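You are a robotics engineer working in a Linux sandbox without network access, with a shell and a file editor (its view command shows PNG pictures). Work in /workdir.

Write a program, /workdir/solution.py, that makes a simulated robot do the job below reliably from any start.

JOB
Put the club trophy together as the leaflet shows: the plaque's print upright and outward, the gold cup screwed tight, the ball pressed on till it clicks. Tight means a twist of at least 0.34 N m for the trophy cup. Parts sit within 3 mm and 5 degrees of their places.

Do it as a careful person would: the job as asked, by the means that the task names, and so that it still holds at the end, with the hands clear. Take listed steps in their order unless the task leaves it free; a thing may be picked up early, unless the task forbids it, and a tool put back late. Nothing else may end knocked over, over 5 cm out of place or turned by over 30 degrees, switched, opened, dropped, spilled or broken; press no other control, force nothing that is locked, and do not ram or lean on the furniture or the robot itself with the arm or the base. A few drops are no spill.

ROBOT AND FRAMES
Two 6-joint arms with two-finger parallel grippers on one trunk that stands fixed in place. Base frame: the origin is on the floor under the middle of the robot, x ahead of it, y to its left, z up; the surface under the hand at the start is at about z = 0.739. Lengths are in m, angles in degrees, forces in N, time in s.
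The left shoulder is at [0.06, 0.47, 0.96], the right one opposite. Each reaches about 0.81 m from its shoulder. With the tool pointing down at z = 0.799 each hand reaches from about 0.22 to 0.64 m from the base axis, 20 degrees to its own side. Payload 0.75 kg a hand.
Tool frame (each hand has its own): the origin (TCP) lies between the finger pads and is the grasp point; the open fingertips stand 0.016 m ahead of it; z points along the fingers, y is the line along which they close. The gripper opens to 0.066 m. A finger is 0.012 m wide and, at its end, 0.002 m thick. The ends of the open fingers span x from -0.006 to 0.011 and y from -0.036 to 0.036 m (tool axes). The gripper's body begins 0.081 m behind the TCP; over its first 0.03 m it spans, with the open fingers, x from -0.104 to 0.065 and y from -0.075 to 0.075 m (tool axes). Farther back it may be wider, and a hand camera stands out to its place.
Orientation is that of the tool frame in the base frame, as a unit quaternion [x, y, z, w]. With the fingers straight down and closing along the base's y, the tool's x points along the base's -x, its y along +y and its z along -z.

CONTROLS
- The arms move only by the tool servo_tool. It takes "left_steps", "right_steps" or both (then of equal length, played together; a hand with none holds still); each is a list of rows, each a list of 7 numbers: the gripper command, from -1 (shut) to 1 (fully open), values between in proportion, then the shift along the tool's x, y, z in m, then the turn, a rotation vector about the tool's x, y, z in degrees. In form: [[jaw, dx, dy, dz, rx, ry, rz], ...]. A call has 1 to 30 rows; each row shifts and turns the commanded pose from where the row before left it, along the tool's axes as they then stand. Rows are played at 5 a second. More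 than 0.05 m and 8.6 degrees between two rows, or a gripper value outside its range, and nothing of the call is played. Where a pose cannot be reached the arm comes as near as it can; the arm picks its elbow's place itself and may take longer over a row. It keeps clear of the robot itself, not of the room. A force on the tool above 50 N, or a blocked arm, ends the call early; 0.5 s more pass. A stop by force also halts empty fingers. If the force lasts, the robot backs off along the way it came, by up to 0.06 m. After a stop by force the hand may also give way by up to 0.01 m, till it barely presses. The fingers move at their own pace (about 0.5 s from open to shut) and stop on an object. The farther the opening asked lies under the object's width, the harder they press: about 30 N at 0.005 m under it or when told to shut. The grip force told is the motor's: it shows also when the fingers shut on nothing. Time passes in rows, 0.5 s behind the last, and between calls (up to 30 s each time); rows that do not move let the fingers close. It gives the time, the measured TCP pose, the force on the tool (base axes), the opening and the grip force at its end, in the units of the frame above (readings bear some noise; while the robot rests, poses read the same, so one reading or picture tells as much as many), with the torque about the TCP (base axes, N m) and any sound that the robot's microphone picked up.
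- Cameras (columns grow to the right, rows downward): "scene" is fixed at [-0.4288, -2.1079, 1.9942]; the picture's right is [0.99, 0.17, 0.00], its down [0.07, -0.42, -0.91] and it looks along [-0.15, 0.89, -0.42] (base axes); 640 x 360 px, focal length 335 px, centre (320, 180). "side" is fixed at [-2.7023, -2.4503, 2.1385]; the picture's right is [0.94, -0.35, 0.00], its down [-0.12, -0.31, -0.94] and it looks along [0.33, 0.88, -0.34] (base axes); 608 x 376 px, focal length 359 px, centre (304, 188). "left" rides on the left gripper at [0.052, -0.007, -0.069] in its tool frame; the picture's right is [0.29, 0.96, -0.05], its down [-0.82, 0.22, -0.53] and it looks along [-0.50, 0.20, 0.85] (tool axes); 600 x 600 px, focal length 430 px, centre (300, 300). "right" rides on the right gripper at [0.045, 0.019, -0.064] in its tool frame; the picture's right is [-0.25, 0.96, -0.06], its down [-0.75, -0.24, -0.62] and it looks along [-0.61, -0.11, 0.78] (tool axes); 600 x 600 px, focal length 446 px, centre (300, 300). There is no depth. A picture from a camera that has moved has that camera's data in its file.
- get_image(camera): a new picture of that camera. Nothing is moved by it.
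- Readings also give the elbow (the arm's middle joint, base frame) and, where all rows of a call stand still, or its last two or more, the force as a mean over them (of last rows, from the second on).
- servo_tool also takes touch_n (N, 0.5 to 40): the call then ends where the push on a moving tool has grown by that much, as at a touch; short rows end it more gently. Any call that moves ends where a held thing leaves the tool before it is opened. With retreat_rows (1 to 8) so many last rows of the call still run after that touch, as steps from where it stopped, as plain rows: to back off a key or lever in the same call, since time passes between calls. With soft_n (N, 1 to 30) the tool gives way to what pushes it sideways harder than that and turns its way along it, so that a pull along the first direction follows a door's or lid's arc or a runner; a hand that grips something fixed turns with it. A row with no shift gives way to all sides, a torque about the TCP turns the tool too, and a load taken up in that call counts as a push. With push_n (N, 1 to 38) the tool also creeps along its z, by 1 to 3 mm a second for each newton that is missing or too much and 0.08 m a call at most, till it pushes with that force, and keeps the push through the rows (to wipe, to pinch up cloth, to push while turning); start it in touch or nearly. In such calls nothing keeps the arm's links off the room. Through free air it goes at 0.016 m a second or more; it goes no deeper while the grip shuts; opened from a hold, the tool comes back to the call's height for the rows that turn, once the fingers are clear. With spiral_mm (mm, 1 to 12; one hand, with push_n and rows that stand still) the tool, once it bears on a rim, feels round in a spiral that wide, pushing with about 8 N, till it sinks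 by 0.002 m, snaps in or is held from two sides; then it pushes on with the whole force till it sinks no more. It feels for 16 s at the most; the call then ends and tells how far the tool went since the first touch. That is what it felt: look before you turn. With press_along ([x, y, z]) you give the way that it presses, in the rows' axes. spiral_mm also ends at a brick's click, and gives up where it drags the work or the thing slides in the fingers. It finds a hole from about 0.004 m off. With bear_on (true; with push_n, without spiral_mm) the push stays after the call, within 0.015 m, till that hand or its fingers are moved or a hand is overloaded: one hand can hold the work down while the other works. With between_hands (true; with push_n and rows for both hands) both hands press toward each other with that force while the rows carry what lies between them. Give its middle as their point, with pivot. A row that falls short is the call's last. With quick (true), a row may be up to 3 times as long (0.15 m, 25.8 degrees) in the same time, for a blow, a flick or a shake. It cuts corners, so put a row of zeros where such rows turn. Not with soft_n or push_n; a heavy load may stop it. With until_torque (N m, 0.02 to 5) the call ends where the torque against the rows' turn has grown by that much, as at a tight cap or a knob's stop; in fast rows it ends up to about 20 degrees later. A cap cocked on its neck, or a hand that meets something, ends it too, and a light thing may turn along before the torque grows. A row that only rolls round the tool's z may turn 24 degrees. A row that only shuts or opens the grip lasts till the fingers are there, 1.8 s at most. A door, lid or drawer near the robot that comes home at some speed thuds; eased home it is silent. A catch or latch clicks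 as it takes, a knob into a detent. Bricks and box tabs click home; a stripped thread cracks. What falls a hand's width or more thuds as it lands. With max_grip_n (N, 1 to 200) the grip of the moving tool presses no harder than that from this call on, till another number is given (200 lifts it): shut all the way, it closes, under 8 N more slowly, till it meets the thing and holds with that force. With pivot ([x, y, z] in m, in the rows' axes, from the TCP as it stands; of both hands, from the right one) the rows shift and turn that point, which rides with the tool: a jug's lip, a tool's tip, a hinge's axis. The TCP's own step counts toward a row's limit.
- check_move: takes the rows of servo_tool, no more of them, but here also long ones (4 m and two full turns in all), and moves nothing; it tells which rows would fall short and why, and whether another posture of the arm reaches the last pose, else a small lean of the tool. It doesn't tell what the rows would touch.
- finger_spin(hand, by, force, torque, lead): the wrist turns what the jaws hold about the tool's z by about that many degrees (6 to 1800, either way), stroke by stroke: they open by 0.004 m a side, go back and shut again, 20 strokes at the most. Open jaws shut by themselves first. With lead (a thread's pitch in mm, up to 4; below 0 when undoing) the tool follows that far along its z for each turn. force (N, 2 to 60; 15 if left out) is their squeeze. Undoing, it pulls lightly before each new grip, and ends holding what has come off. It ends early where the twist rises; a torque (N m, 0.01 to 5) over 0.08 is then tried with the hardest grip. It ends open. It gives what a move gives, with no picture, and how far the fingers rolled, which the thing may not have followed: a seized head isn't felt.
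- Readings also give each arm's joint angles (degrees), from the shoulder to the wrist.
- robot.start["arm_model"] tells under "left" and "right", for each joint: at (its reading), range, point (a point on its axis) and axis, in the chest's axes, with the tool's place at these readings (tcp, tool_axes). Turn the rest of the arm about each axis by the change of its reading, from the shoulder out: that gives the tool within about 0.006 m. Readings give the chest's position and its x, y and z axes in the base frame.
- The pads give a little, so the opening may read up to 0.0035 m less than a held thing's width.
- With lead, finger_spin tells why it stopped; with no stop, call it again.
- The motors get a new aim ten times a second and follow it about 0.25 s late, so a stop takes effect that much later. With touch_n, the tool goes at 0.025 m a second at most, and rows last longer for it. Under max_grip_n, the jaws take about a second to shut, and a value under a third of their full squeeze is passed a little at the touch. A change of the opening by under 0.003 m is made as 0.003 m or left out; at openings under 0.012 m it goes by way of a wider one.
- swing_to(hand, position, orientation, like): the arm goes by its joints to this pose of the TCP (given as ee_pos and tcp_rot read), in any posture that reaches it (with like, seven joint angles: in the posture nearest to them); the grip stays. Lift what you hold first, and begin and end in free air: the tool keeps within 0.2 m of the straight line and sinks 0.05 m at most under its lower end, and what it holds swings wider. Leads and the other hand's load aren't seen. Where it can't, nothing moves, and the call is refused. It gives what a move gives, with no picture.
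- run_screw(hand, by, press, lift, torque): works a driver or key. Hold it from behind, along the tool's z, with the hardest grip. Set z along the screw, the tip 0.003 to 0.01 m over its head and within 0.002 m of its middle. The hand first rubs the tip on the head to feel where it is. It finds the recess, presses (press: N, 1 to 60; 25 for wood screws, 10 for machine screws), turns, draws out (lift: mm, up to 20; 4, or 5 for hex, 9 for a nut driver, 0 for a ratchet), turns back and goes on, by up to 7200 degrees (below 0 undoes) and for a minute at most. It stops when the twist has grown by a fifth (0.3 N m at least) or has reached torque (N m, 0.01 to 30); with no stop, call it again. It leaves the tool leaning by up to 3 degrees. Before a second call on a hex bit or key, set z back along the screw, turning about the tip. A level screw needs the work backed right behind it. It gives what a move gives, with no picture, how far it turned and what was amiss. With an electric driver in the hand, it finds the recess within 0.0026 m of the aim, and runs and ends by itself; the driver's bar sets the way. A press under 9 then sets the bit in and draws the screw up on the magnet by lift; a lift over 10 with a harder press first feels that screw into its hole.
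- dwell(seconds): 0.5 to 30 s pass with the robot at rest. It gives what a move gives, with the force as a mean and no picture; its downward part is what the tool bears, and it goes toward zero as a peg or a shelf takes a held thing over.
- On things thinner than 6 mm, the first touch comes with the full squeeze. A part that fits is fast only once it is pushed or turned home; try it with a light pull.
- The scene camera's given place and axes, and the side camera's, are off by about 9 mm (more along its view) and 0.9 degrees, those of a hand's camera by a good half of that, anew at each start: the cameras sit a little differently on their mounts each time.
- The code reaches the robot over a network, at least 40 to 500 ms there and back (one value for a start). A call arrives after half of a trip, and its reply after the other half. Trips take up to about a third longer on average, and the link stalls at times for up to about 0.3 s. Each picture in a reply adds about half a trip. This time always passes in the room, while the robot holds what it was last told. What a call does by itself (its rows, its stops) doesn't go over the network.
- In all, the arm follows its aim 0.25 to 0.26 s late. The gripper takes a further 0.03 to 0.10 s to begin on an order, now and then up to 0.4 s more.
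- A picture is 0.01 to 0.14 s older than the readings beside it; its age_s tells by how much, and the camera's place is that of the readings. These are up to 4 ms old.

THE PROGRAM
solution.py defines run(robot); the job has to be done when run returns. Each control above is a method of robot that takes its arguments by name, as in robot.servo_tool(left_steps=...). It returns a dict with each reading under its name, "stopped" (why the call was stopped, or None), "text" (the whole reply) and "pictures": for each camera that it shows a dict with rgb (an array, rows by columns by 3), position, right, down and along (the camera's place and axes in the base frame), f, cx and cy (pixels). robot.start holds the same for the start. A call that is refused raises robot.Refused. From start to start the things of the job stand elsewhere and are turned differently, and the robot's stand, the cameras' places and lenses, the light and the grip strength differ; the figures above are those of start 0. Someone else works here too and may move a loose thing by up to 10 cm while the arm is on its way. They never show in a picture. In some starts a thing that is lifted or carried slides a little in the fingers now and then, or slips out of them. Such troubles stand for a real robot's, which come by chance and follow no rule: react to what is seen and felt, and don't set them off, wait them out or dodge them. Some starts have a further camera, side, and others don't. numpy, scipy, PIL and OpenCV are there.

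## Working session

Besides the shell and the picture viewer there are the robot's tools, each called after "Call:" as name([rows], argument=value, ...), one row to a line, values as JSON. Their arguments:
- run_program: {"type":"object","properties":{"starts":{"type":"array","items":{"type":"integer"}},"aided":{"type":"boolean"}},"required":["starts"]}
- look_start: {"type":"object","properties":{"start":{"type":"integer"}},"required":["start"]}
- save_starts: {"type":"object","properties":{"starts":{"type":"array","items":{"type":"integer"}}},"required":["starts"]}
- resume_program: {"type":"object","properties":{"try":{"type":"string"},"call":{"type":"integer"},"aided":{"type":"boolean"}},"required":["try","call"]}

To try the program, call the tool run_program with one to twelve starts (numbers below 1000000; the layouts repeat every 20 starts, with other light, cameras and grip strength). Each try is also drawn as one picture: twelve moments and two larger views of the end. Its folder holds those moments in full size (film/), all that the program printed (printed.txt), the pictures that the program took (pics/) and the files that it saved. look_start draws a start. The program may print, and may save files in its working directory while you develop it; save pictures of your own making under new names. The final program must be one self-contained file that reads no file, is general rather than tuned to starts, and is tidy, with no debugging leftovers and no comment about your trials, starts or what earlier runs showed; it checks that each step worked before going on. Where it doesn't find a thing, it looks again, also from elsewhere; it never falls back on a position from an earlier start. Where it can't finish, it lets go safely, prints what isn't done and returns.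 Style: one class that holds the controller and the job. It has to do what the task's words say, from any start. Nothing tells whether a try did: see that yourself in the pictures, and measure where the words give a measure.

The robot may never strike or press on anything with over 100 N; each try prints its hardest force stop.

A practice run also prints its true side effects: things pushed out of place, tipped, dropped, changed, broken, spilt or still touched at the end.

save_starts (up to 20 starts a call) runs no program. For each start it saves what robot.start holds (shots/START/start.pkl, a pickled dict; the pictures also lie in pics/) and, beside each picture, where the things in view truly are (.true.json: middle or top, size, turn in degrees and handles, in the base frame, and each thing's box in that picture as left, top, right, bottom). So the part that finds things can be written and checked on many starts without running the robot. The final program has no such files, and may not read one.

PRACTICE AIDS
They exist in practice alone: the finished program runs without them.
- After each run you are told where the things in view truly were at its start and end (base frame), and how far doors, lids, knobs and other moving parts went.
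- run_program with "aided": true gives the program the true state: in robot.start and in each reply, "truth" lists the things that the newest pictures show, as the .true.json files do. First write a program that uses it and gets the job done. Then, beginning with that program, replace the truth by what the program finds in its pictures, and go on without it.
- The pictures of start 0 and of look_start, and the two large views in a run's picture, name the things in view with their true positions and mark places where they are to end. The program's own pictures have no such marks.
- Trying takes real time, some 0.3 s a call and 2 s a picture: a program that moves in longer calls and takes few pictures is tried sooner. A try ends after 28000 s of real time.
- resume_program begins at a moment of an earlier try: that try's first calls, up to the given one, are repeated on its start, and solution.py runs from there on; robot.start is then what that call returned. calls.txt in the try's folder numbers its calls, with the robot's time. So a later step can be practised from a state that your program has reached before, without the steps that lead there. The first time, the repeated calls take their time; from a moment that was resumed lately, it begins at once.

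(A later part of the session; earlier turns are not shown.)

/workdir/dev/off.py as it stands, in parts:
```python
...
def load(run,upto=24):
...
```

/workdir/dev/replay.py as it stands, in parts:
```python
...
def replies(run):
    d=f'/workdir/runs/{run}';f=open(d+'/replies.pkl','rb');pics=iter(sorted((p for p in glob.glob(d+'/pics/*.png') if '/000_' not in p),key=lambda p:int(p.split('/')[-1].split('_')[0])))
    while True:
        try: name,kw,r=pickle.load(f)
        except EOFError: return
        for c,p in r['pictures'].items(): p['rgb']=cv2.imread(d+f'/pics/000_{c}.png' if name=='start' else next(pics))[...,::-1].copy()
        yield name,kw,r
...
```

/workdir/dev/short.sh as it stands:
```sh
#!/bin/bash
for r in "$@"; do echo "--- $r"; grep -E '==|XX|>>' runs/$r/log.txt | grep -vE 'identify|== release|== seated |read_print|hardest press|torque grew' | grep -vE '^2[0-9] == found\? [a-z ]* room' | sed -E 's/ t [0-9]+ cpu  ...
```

```bash
cd /workdir; dev/short.sh 020_start{0,7,11,10} | grep -v insert
```

```text
--- 020_start0
2 == survey
28 == find_peg
32 == pick ball right cost 0.0 tilt 50 [ 0. -1. -1.] at [429. -90. 754.] up 0.48
47 == put_down right ball
56 == drag [0.54 0.01] [ 0.4 -0.08]
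== lettering (True, np.float32(0.2243292))
81 == pick plaque right cost 0.0 tilt 10 [27. 0. 43.] at [ 431. -212. 768.] up 1.00
114 == seated? plaque True [-0.1 0.1 -1.1 | 0.1 -0.2 0.0]
114 == pick column left cost 0.1 tilt 30 [ 1. 0. 39.] at [399. 107. 769.] up 1.00
146 == seated? column True [-0.1 0.5 0.5 | 0.3 0.2 -0.0]
146 == pick disc left cost 0.1 tilt 30 [-1. -1. 11.] at [471. 136. 746.] up 1.00
177 == seated? disc True [-0.3 0.2 0.5 | -0.3 0.0 0.0]
177 == pick cup left cost 0.1 tilt 30 [ 0. 0. 49.] at [543. 233. 769.] up 1.00
215 == seated? cup True [0.3 -0.2 3.7 | 0.1 0.0 -0.0]
215 == screw
392 == seated? cup True [0.3 -0.0 0.6 | -0.2 -0.1 0.0]
392 == find_peg
396 == pick ball right cost 0.2 tilt 20 [ 0. -0. -1.] at [ 403. -314. 755.] up 0.51
802 == seated? ball True [-1.3 0.1 2.3 | -0.8 0.7 0.0]
802 == press
 >> 838 servo_tool ['stopped in row 4 (right hand): the force on the tool passed its limit at 50 N (the readings are from after the stop); the commanded pose is now the m
841 XX press ("the right arm didn't get there: stopped in row 4 (right hand): the force on the tool passed its limit at 50 N (the readings are from after the stop); the c
843 == seated? ball True [-1.1 -0.3 2.4 | -0.7 0.7 0.0]
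843 == press
 >> 860 servo_tool ['heard: snap']
863 == seated? ball True [-1.8 -0.7 1.3 | -0.7 0.7 0.0]
863 == pick first cue right cost 0.0 tilt 10 [ -0. 0. 146.] at [ 559. -181. 826.] up 1.00
 >> 906 servo_tool ['heard: thud, thud']
915 XX seated ("the first cue isn't where it was") < lose
921 == found? first cue None
921 == survey
947 == found? first cue room [ 543. -236. 742.] [ 0.06 -1. -0. ]
947 XX ('no hand can take the first cue') < fetch
== END ['base', 'plaque', 'column', 'disc', 'cup', 'ball']
--- 020_start7
2 == survey
28 == drag [0.42 0.01] [ 0.37 -0.07]
== lettering (True, np.float32(0.1294822))
52 == pick plaque right cost 0.0 tilt 0 [-29. -0. 45.] at [ 414. -251. 763.] up 1.00
88 == seated? plaque True [-1.1 0.6 -2.3 | 0.8 -0.5 -0.1]
88 == pick column left cost 0.1 tilt 20 [ 1. -0. 41.] at [409. 182. 763.] up 1.00
119 == seated? column True [0.3 -0.5 0.6 | 0.4 -0.4 0.0]
119 == pick disc left cost 0.2 tilt 20 [1. 0. 9.] at [332. 188. 739.] up 1.00
149 == seated? disc True [0.4 -0.0 0.8 | 0.1 -0.2 0.0]
149 == pick cup left cost 0.1 tilt 30 [ 0. 0. 53.] at [405. 342. 762.] up 1.00
184 == seated? cup True [0.6 0.6 4.2 | -0.4 0.6 0.0]
184 == screw
343 == seated? cup True [0.9 0.0 0.5 | 0.0 0.3 -0.0]
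343 == find_peg
348 == pick ball right cost 4.2 tilt 80 [ 1. -1. -0.] at [ 480. -274. 750.] up -0.45
379 == seated? ball True [-0.1 -0.2 2.1 | 0.1 -0.5 0.0]
379 == press
 >> 395 servo_tool ['heard: snap']
399 == seated? ball True [-0.6 -1.8 1.4 | 0.1 -0.5 0.0]
399 == pick first cue right cost 0.0 tilt 10 [ 0. 0. 155.] at [ 542. -215. 822.] up 1.00
434 == seated? first cue True [0.3 0.4 1.9 | 1.0 1.4 -0.0]
434 == pick second cue right cost 0.1 tilt 30 [ 0. 0. 156.] at [ 546. -271. 821.] up 1.00
493 == seated? second cue True [-0.6 -0.0 0.9 | 0.3 -0.5 0.0]
== END ['base', 'plaque', 'column', 'disc', 'cup', 'ball', 'first cue', 'second cue']
--- 020_start11
2 == survey
== lettering (None, 0.0)
== lettering (True, np.float32(0.12017253))
32 == pick plaque right cost 0.0 tilt 10 [-28. -0. 44.] at [ 260. -252. 767.] up 1.00
66 == seated? plaque True [0.0 -0.4 -3.2 | -0.2 -1.9 -1.5]
66 == pick column left cost 0.0 tilt 0 [-0. -0. 40.] at [315. 195. 768.] up 1.00
102 == seated? column True [0.4 -0.1 0.7 | -0.6 0.2 0.0]
102 == pick disc left cost 0.0 tilt 0 [-0. -0. 9.] at [402. 153. 746.] up 1.00
134 == seated? disc True [-0.1 0.3 0.6 | 0.2 0.1 -0.0]
134 == pick cup right cost 0.0 tilt 10 [ 0. -0. 51.] at [ 369. -181. 770.] up 1.00
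165 == seated? cup True [-0.2 -0.2 5.2 | 0.4 -0.3 0.0]
165 == screw
381 == seated? cup True [-0.2 0.3 0.7 | -0.1 0.0 0.0]
381 == find_peg
386 == pick ball right cost 0.1 tilt 49 [ 1. -0. -1.] at [ 311. -402. 755.] up 0.39
397 == put_down right ball
 >> 398 servo_tool ['stopped in row 19 (right hand): the held thing left the tool; the commanded pose is now the measured one']
400 XX put_down ("the ball isn't where it was") < travel follow command lose
407 == found? ball room [ 239. -423. 757.] [0. 0. 1.]
407 == find_peg
412 == pick ball right cost 0.1 tilt 40 [ 1. -0. -1.] at [ 234. -421. 755.] up 0.45
448 == seated? ball True [-0.5 -1.1 2.0 | 0.0 -0.0 0.0]
448 == press
 >> 461 servo_tool ['heard: snap']
465 == seated? ball True [-0.2 1.7 1.3 | -0.0 0.0 0.0]
465 == pick first cue right cost 0.1 tilt 30 [ 0. 0. 151.] at [ 368. -253. 829.] up 1.00
502 == seated? first cue True [-0.1 -0.0 0.6 | 0.2 1.4 -0.0]
502 == pick second cue right cost 0.1 tilt 30 [ -0. 0. 151.] at [ 364. -308. 829.] up 1.00
536 == seated? second cue True [0.0 2.6 -0.1 | 1.2 -2.3 0.0]
== END ['base', 'plaque', 'column', 'disc', 'cup', 'ball', 'first cue', 'second cue']
--- 020_start10
2 == survey
28 == drag [ 0.49 -0.03] [ 0.4 -0.1]
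== lettering (True, np.float32(0.19691443))
61 == pick plaque right cost 0.0 tilt 0 [-28. 0. 45.] at [ 378. -269. 770.] up 1.00
100 == seated? plaque True [0.9 1.2 0.1 | 0.6 0.2 0.1]
100 == pick column left cost 0.2 tilt 40 [ 1. -0. 41.] at [576. 146. 773.] up 1.00
150 == seated? column True [-0.0 -0.1 0.8 | -0.3 0.1 0.0]
150 == pick disc left cost 0.1 tilt 30 [-0. -1. 11.] at [371. 198. 751.] up 1.00
185 == seated? disc True [0.3 -0.1 0.7 | -0.2 -0.2 0.0]
185 == pick cup left cost 0.2 tilt 40 [ 0. 1. 52.] at [472. 209. 775.] up 1.00
227 == seated? cup True [0.3 0.2 4.2 | -0.1 0.0 0.0]
227 == screw
480 XX screw ("the base isn't where it was") < require lose
486 == found? base room [ 372. -106. 807.] [-0. -0. 1.]
488 == seated? cup True [0.8 -0.2 1.1 | 0.1 0.1 -0.0]
488 == screw
530 XX screw ('the fingers missed the cup') < <genexpr> stroke regrip
537 XX seated ("the cup isn't where it was") < lose
543 == found? cup None
543 == found? base room [ 329. -136. 807.] [-0. -0. 1.]
543 == survey
569 == found? cup base [ 338. -133. 889.] [-0. -0. 1.]
571 == seated? cup True [0.6 -0.1 0.1 | -0.0 0.0 0.0]
571 == screw
611 XX screw ('the fingers missed the cup') < <genexpr> stroke regrip
618 XX seated ("the cup isn't where it was") < lose
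625 == found? cup None
625 == found? base room [ 281. -152. 807.] [-0. -0. 1.]
625 == survey
652 == found? cup base [ 290. -146. 887.] [0. 0. 1.]
654 == seated? cup True [0.7 -0.3 -0.1 | 0.1 0.2 -0.0]
654 == screw
694 XX screw ('the fingers missed the cup') < <genexpr> stroke regrip
701 XX seated ("the cup isn't where it was") < lose
707 == found? cup None
707 == found? base None
707 == survey
733 == found? cup None
733 == found? base None
733 == survey
755 == found? cup None
755 == found? base None
755 == survey
779 == found? cup None
779 == found? base None
779 XX LookupError("can't find the cup or the base") < find_missing
== END ['base', 'plaque', 'column', 'disc']
```

```bash
cd /workdir; cat > dev/rd.py <<'EOF'
# rd.py run hand a b [step]: readings
import sys,pickle,numpy as np
run,h,a,b=sys.argv[1:5];k=int(sys.argv[5]) if len(sys.argv)>5 else 1
f=open(f'/workdir/runs/{run}/replies.pkl','rb')
for i in range(int(b)+1):
    n,kw,r=pickle.load(f)
    if i>=int(a) and (i-int(a))%k==0 and n!='get_image': print(i,*['%.1f'%(x*1e3) for x in r[h+'_ee_pos']],'F',*['%.0f'%x for x in r[h+'_contact_force']],'Mz',r[h+'_moment'][2],'q6',r[h+'_joint angles'][6],'gap %.1f'%(r[h+'_finger_gap']*1e3))
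EOF
python - <<'EOF'
import pickle
f=open('runs/020_start10/replies.pkl','rb');o=''
for i in range(530):
    n,kw,r=pickle.load(f)
    if i>235 and n!='get_image':
        if r['right_finger_gap']>.06: o+='' if o.endswith(') ') else '\n%d (%.0f %.0f %.0f) '%(i,*[x*1e3 for x in r['right_ee_pos']])
        else: o+='%.0f '%(r['right_moment'][2]*100)
print(o)
EOF
grep twist runs/020_start10/log.txt | head -34 | cut -c1-70; for s in 0 7 11; do grep twist runs/020_start$s/log.txt | awk '{printf "%s@%s ", $3, $5}'; echo; done
```

```text
236 (394 -107 917) -2 -4 5 5 -2 2 -2 5 3 3 5 0 1 1 4 5 6 4 2 6 6 0 2 2 
261 (393 -108 914) 4 -6 6 5 8 3 6 7 -1 4 9 2 8 11 10 6 10 6 11 8 14 -6 -2 2 -5 -3 14 6 -2 
303 (387 -119 908) 1 -4 9 1 -2 10 8 14 7 10 9 10 -1 3 6 5 6 4 5 7 6 2 6 -12 
340 (387 -112 910) 0 -10 3 2 7 11 5 15 9 8 10 2 8 11 4 0 3 4 4 4 -9 2 1 9 -10 11 7 13 -10 
382 (384 -114 906) -7 -11 -3 4 15 12 13 7 10 17 -2 11 7 9 -13 41 -3 15 17 29 29 34 28 36 39 24 35 32 30 40 41 48 43 47 41 45 40 -9 49 -6 8 22 32 49 46 46 33 41 33 18 -12 52 -11 7 23 21 -11 49 -6 18 18 32 38 40 36 46 51 54 31 33 47 43 34 27 41 36 50 58 50 -10 -8 
476 (371 -124 891) -3 
529 (376 -125 902) 
294  twist 0.17 q6 107.7 [1.0, -3.1, 13.5] z 914.1
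372  twist 0.17 q6 92.9 [3.0, 4.0, 6.6] z 911.6
404  twist 0.18 q6 -46.8 [-2.1, -5.8, 12.0] z 914.2
410  twist 0.30 q6 -33.4 [2.1, 2.0, 10.8] z 914.0
414  twist 0.29 q6 -33.3 [8.7, 6.0, 33.4] z 914.2
415  twist 0.29 q6 -33.1 [9.6, 6.3, 33.6] z 914.2
416  twist 0.32 q6 -32.6 [8.1, 5.7, 32.9] z 914.1
417  twist 0.27 q6 -32.5 [8.5, 6.3, 33.2] z 914.1
418  twist 0.35 q6 -32.0 [6.1, 3.9, 31.5] z 914.1
419  twist 0.37 q6 -31.7 [5.7, 3.1, 32.7] z 914.1
420  twist 0.24 q6 -30.8 [7.8, 5.9, 30.9] z 913.2
421  twist 0.35 q6 -30.6 [6.3, 2.5, 26.0] z 913.1
422  twist 0.32 q6 -30.0 [6.6, 4.3, 27.8] z 912.9
423  twist 0.30 q6 -30.0 [6.5, 3.2, 27.1] z 912.9
424  twist 0.36 q6 -29.6 [4.4, 0.1, 24.6] z 912.9
425  twist 0.36 q6 -29.3 [3.7, 0.3, 25.2] z 912.9
426  twist 0.43 q6 -29.0 [3.7, 1.6, 24.0] z 912.8
427  twist 0.38 q6 -28.7 [3.7, 0.3, 22.4] z 912.8
428  twist 0.42 q6 -28.4 [3.6, 0.9, 23.0] z 912.8
429  twist 0.37 q6 -28.2 [3.1, -0.3, 23.8] z 912.8
430  twist 0.39 q6 -27.7 [2.8, -1.7, 24.0] z 912.7
431  twist 0.41 q6 -26.6 [6.3, 3.5, 27.8] z 912.2
433  twist 0.47 q6 -14.8 [3.7, 4.7, 12.6] z 911.6
436  twist 0.18 q6 -14.7 [4.1, 1.5, 25.3] z 910.8
437  twist 0.27 q6 -14.7 [5.3, 2.1, 26.7] z 910.7
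438  twist 0.45 q6 -14.5 [4.7, 1.8, 27.3] z 910.7
439  twist 0.39 q6 -14.4 [4.9, 1.4, 26.1] z 910.7
440  twist 0.39 q6 -14.3 [4.6, 0.5, 25.3] z 910.7
441  twist 0.26 q6 -13.3 [3.3, 0.2, 23.9] z 910.3
442  twist 0.33 q6 -12.9 [2.6, 0.5, 23.7] z 910.1
443  twist 0.30 q6 -12.7 [6.9, 4.2, 28.2] z 910.0
444  twist 0.16 q6 -11.8 [7.0, 3.5, 27.3] z 909.0
446  twist 0.48 q6 -0.3 [4.1, 4.6, 12.2] z 907.7
449  twist 0.17 q6 -0.3 [3.2, 0.2, 22.5] z 905.2
0.39@-131.5 0.22@-131.3 0.30@-131.3 0.31@-131.0 0.23@-130.0 0.34@-130.0 0.32@-129.9 0.37@-129.5 0.43@-129.4 0.45@-128.8 0.42@-128.7 0.48@-128.3 0.46@-127.9 0.41@-127.3 0.42@-127.2 0.52@-126.8 0.38@-126.2 0.48@-126.1 0.54@-125.8 0.53@-125.4 0.49@-124.7 
0.39@-131.9 0.21@-131.7 0.33@-131.7 0.30@-131.6 0.42@-131.6 0.49@-131.1 0.42@-131.1 0.47@-130.6 0.49@-130.2 0.50@-129.8 0.46@-129.6 0.51@-129.2 0.56@-128.7 0.48@-128.6 0.59@-128.1 0.55@-127.7 0.54@-127.5 0.58@-127.1 0.58@-126.6 
0.15@60.8 0.17@33.2 0.17@33.0 0.36@20.3 0.21@20.2 0.32@20.1 0.43@20.0 0.42@19.7 0.45@19.3 0.43@18.9 0.48@18.5 0.43@18.4 0.43@17.8 0.46@17.2 0.44@17.1 0.48@16.6 0.52@16.4 0.51@16.1 0.54@15.9 0.57@15.3 0.56@15.0 0.59@14.4 0.51@14.3 
```

```bash
cd /workdir && wc -l src/*
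```

```text
   95 src/a_geom.py
  147 src/b_shapes.py
  182 src/c_parts.py
  229 src/d_vision.py
   90 src/e_arm.py
  155 src/f_belief.py
  303 src/g_seeing.py
  177 src/h_moving.py
  260 src/i_handling.py
  276 src/j_job.py
    2 src/k_run.py
 1916 total
```

```bash
cd /workdir && cat src/j_job.py src/k_run.py
```

```text
    # ------------------------------------------------------------ the base

    def rod(self):
        return self.place("base") @ shift(y=ROD_Y * MM * self.size)

    def choose_site(self):
        """Chooses where the rod is to stand so that both arms work at ease. Gives the loose parts in the way."""
        rod, slot = self.rod()[:2, 3], self.goal("plaque")[:2, 3]
        sites = np.array([rod, *itertools.product(np.arange(0.26, 0.48, 0.01), np.arange(-0.15, 0.155, 0.01))])
        moves, shoulders = sites - rod, np.array([T[:2, 3] for T in SHOULDER.values()])
        reach = cdist(sites, shoulders)
        slot_reach = norm(slot + moves - shoulders[norm(shoulders - self.middle("plaque")[:2], axis=1).argmin()], axis=1)
        deck = self.footprint("base")[:, 0].min() + moves[:, 0] - DECK.corners[:, 0].max()
        edge = ((self.footprint("base") + moves[:, None]) @ self.bench[1, :2]).min(1) + self.bench[1, 3] - TABLE_EDGE
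        excess = [(reach.min(1) - 0.505) / 0.015, (reach.max(1) - 0.56) / 0.06, (slot_reach - 0.53) / 0.025,
                  2 - deck / 0.015, 5 - edge / 0.005]
        cost = (np.maximum(excess, 0) ** 2).sum(0) + moves.any(1) + 5 * norm(moves, axis=1)
        blocks = {}
        for name in self.things():
            if name != "base":
                points = self.footprint(name) - np.linspace(0, 1, 8)[:, None, None, None] * moves[:, None]
                local = (points - self.place("base")[:2, 3]) @ self.place("base")[:2, :2] / self.size
                room = norm(np.maximum(np.abs(local - self.forms["base"].middle[:2]) - self.forms["base"].half[:2], 0), axis=-1)
                room = room.min(-1)
                blocked = room.min(0) < np.minimum(room[0] - 1e-6, 0.018)
                if name in RELAYS:
                    front = np.abs(local[-1] - SEATS["plaque"].pose[:2, 3])
                    blocks[name] = blocked | (front < (0.04, 0.03)).all(-1).any(-1) & (name in ("cup", "column"))
                    cost += 2 * blocks[name]
                else:
                    cost += np.where(blocked, np.inf, 2 * ramp(room[-1], 0.04, 0) ** 2)
        self.site = sites[cost.argmin()]
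        return [name for name in blocks if blocks[name][cost.argmin()]]

    def drag(self):
        """Slides the base to its site by the foot of the rod."""
        def move():
            return np.r_[self.site - self.rod()[:2, 3], 0]

        leans = np.array([-55, -45, -35, -25, 25, 35, 45, 55])
        grips = (shift(0, ROD_Y * MM * self.size, 0.06 * self.size) @ about_z(np.arange(0, 360, 10))[:, None]
                 @ about_y(180 + leans) @ inv(PADS)).reshape(-1, 4, 4)
        tools, gap = self.place("base") @ grips, self.opening(ROD_WIDTH)
        costs = [self.effort(hand, [tools @ shift(z=-back) for back in (0, 0.025, 0.055)], gap, [OTHER[hand]])
                 + self.effort(hand, [pose(p=share * move()) @ tools @ shift(z=-back) for share, back in
                                      ((0, 0), (0.5, 0), (1, 0), (1, 0.055))], gap, [OTHER[hand], "base"])
                 + 1 + tools[:, 2, 2] - np.abs(tools[:, :3, 1] @ unit(move())) for hand in HANDS]
        if not np.isfinite(costs).any():
            raise RuntimeError("no hand can slide the base")
        i, j = np.unravel_index(np.argmin(costs), np.shape(costs))
        hand = HANDS[i]
        self.park(OTHER[hand])
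        self.approach(hand, "base", grips[j], gap)
        self.widths[hand] = ROD_WIDTH
        self.set_jaws(hand, 0)
        start, way = self.tool(hand), move()
        try:
            if self.grasped(hand):
                self.glide(hand, pose(p=way) @ start, 5 * MM, 5 * unit(way))
                self.follow(hand, [self.joints[hand]], TOUCH)
        finally:
            self.state["base"] = shift(*(self.tool(hand) - start)[:2, 3]) @ self.state["base"]
            self.loosen("base", spread((3, 3, 0), (0, 0, 12)), self.rod())
            self.withdraw(hand)
        view = self.inspect("base")
        self.require(view, "base")
        self.inspect("base", [view])

    def set_up_base(self):
        """Makes the next move towards having the base within easy reach."""
        in_the_way = self.choose_site()
        if in_the_way:
            self.fetch(in_the_way[0], aside=True)
        elif norm(self.site - self.rod()[:2, 3]) > 5 * MM:
            self.drag()
        else:
            self.done.append("base")

    # ------------------------------------------------------------ making parts fast

    def come_from_above(self, name, grip, gap):
        """Brings the better placed hand straight down onto a seated part, its wrist mid-range, and names it."""
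        grips = about_z(np.arange(0, 360, 5)) @ grip
        options = []
        for hand in HANDS:
            tools = self.goal(name) @ grips
            cost = self.effort(hand, [tools, tools @ shift(z=-0.055)], gap, (name, OTHER[hand]))
            cost += 0.1 * np.abs(np.nan_to_num(self.solve(hand, tools)[:, 5])) + 10 * norm((tools[0] - SHOULDER[hand])[:2, 3])
            options.append((cost.min(), hand, tools[cost.argmin()]))
        _, hand, tool = min(options, key=lambda option: option[0])
        self.park(OTHER[hand])
        seat = pose(self.goal(name)[:3, :3], self.place(name)[:3, 3]) @ inv(self.goal(name))
        self.approach(hand, name, inv(self.place(name)) @ seat @ tool, gap)
        return hand

    def twist(self, hand):
        """The clockwise torque of a hand that points down."""
        return -np.dot(self.reply[hand + "_moment"], forward(hand, self.joints[hand])[:3, 2])

    def screw(self):
        """Runs the cup down its thread by the wrist alone, feeling the twist after every few degrees.
        Then tightens it, leaning on it so that the base stays put."""
        def lean(force):
            self.follow(hand, [self.joints[hand]], -force * EZ)

        def roll(degrees):
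            self.command(hand, [self.aims[hand] + np.eye(6)[5] * SENSE[hand] * degrees * DEG])
            return self.twist(hand)

        def regrip():
            lean(0)
            self.set_jaws(hand, FULL_GAP)
            self.follow(hand, resample(hand, [self.joints[hand], wound_up], 1, 7.5 * DEG), TOUCH)
            self.settle(hand, self.tool(hand, wound_up), PADS, 1.5 * MM)
            self.set_jaws(hand, 0)
            if not self.grasped(hand):
                raise RuntimeError("the fingers missed the cup")
            lean(8)

        def tighten():
            lean(26)
            twists = [roll(1)]
            while np.mean(twists[-2:]) < AMPLE_TWIST and len(twists) < (20 if twists[-1] > 0.17 else 3):
                twists.append(roll(0.4))
            lean(8)
            return np.mean(twists[-2:]) > AMPLE_TWIST - 0.1

        def stroke():
            regrip()
            return any(roll(14) > 0.17 and tighten() for _ in range(21))

        hand = self.come_from_above("cup", shift(z=0.05 * self.size) @ about_y(180) @ shift(z=-0.008), FULL_GAP)
        self.widths[hand] = KINDS["cup"].grips[0].width
        wound_up = np.r_[self.joints[hand][:5], -158 * DEG * SENSE[hand]]
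        try:
            tight = any(stroke() for _ in range(10))
            lean(0)
        finally:
            self.loosen("base", spread((2, 2, 0), (0, 0, 12)), self.rod())
            self.unsettle("cup")
            self.withdraw(hand)
        self.require(self.inspect("base"), "base")
        if not tight:
            raise RuntimeError("the cup isn't tight yet")

    def press(self):
        """Presses the ball down with the fingertips, ever harder, till it clicks."""
        above = shift(z=GLOBE.sphere * self.size + 0.018) @ about_y(180)
        hand = self.come_from_above("ball", above, 0.01)
        self.glide(hand, shift(z=-4 * MM) @ self.tool(hand), 2 * MM, TOUCH)
        try:
            for force in range(6, 60, 4):
                self.follow(hand, [self.joints[hand]] * 2, -force * EZ)
                if self.clicked or self.reply[hand + "_contact_force"][2] > 41:
                    break
        finally:
            self.unsettle("ball")
            self.glide(hand, shift(z=0.04) @ self.tool(hand), force=TOUCH)
        if not self.clicked:
            raise RuntimeError("the ball didn't click")

    # ------------------------------------------------------------ the job

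    def seated(self, name, proud=0.0):
        """Whether pictures show a part in its seat. If the first one doesn't, others are taken."""
        views = []
        while len(views) < 3:
            views.append(self.inspect(name, views, (35, 25, 50, 65)))
            T = inv(self.goal(name)) @ self.place(name)
            fits = norm(T[:2, 3]) < 3 * MM and T[2, 3] < proud * self.size + 2.5 * MM
            if views[-1].seen[name] > 0 and fits and (name == "ball" or angle(T[:3, 2], EZ) < 5 * DEG):
                return True
        if sum(view.seen[name] for view in views) < 0:
            self.lose(name)
        return False

    def fetch(self, name, aside=False):
        """Takes a part in a grip that suits its seat or, failing that or if it is to go aside, a place on the table."""
        seated = self.parent[name] != "room"
        if self.forms[name] is GLOBE and not seated:
            self.find_peg()
        views = []
        while self.forms[name] is BLANK and len(views) < 3 and not (views and self.place(name)[2, 1] > 0.6):
            views.append(self.inspect(name, views, (45, 35, 55, 70), -4 * self.place(name)[:3, 1]))
            self.read_print(views[-1])
        costs, plans = self.options(name, self.place(name), seated)
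        if not np.isfinite(costs).any():
            raise RuntimeError(f"no hand can take the {name}")
        onward = self.options(name, self.goal(name), True)[0]
        if name not in RELAYS:
            onward = np.minimum(onward, DETOUR)
        elif aside or (costs + onward).min() > costs.min() + DETOUR:
            stop = self.relay(name, lambda _, there: (costs + there).min() - costs.min())
            onward = self.options(name, stop)[0]
        self.pick(name, plans[(costs + onward).argmin()])

    def deliver(self, hand, name):
        if self.forms[name] is BLANK:
            self.show_print(hand)
        elif self.forms[name] is GLOBE:
            self.find_peg()
        elif self.leaving(hand, name, self.goal(name), seated=True)[0] < DETOUR:
            self.insert(hand, name)
        elif name in RELAYS:
            self.put_down(hand, name)
        else:
            self.hand_over(hand, name)

    def secure(self, name):
        """Checks a part that was put in, and makes it fast."""
        fasten = dict(cup=self.screw, ball=self.press).get(name)
        if not self.seated(name, SEATS[name].proud):
            self.fetch(name)
            return
        if fasten:
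            fasten()
            if not self.seated(name):
                raise RuntimeError(f"the {name} isn't home")
        self.done.append(name)

    def advance(self, name):
        """Makes the next move of a step, whatever has happened so far."""
        for hand in HANDS:
            if self.held(hand) and not self.grasped(hand):
                self.lose(self.held(hand))
        self.find_missing()
        for hand in HANDS:
            if self.held(hand) not in (None, name):
                self.put_down(hand, self.held(hand))
        if name == "base":
            self.set_up_base()
        elif self.parent[name] == "room":
            self.fetch(name)
        elif self.parent[name] in HANDS:
            self.deliver(self.parent[name], name)
        else:
            self.secure(name)

    def accomplish(self, name):
        """Keeps at a step until it is done or hopeless, and tells which."""
        for _ in range(PATIENCE):
            try:
                self.advance(name)
            except (RuntimeError, self.robot.Refused) as trouble:
                print(f"{name}: {trouble}")
            except LookupError as trouble:
                print(trouble)
                break
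            if name in self.done:
                break
        return name in self.done

    def stand_back(self, hand):
        """Lowers what a hand still holds onto a free place, lets go and takes the hand away."""
        name = self.held(hand)
        if name:
            lowest = self.corners(name)[:, 2].min()
            down = shift(*self.free_spots(name)[0] - self.middle(name)[:2], self.table - lowest) @ self.tool(hand)
            self.travel(hand, shift(z=0.03) @ down)
            self.touch_down(hand, down)
            self.release(hand, name, "room")
        self.park(hand)

    def build(self):
        for hand in HANDS:
            self.photograph(hand, self.robot.start["pictures"][hand])
            self.anchor(hand)
        steps = ["base", *SEATS]
        all(self.accomplish(name) for name in steps)
        for hand in sorted(HANDS, key=lambda h: bool(self.held(h))):
            try:
                self.stand_back(hand)
            except (RuntimeError, LookupError, self.robot.Refused) as trouble:
                print(f"the {hand} hand isn't clear: {trouble}")
        left = [name for name in SEATS if name not in self.done]
        print("Not done: " + ", ".join(left) if left else "The trophy is put together.")
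def run(robot):
    TrophyBuilder(robot).build()
```

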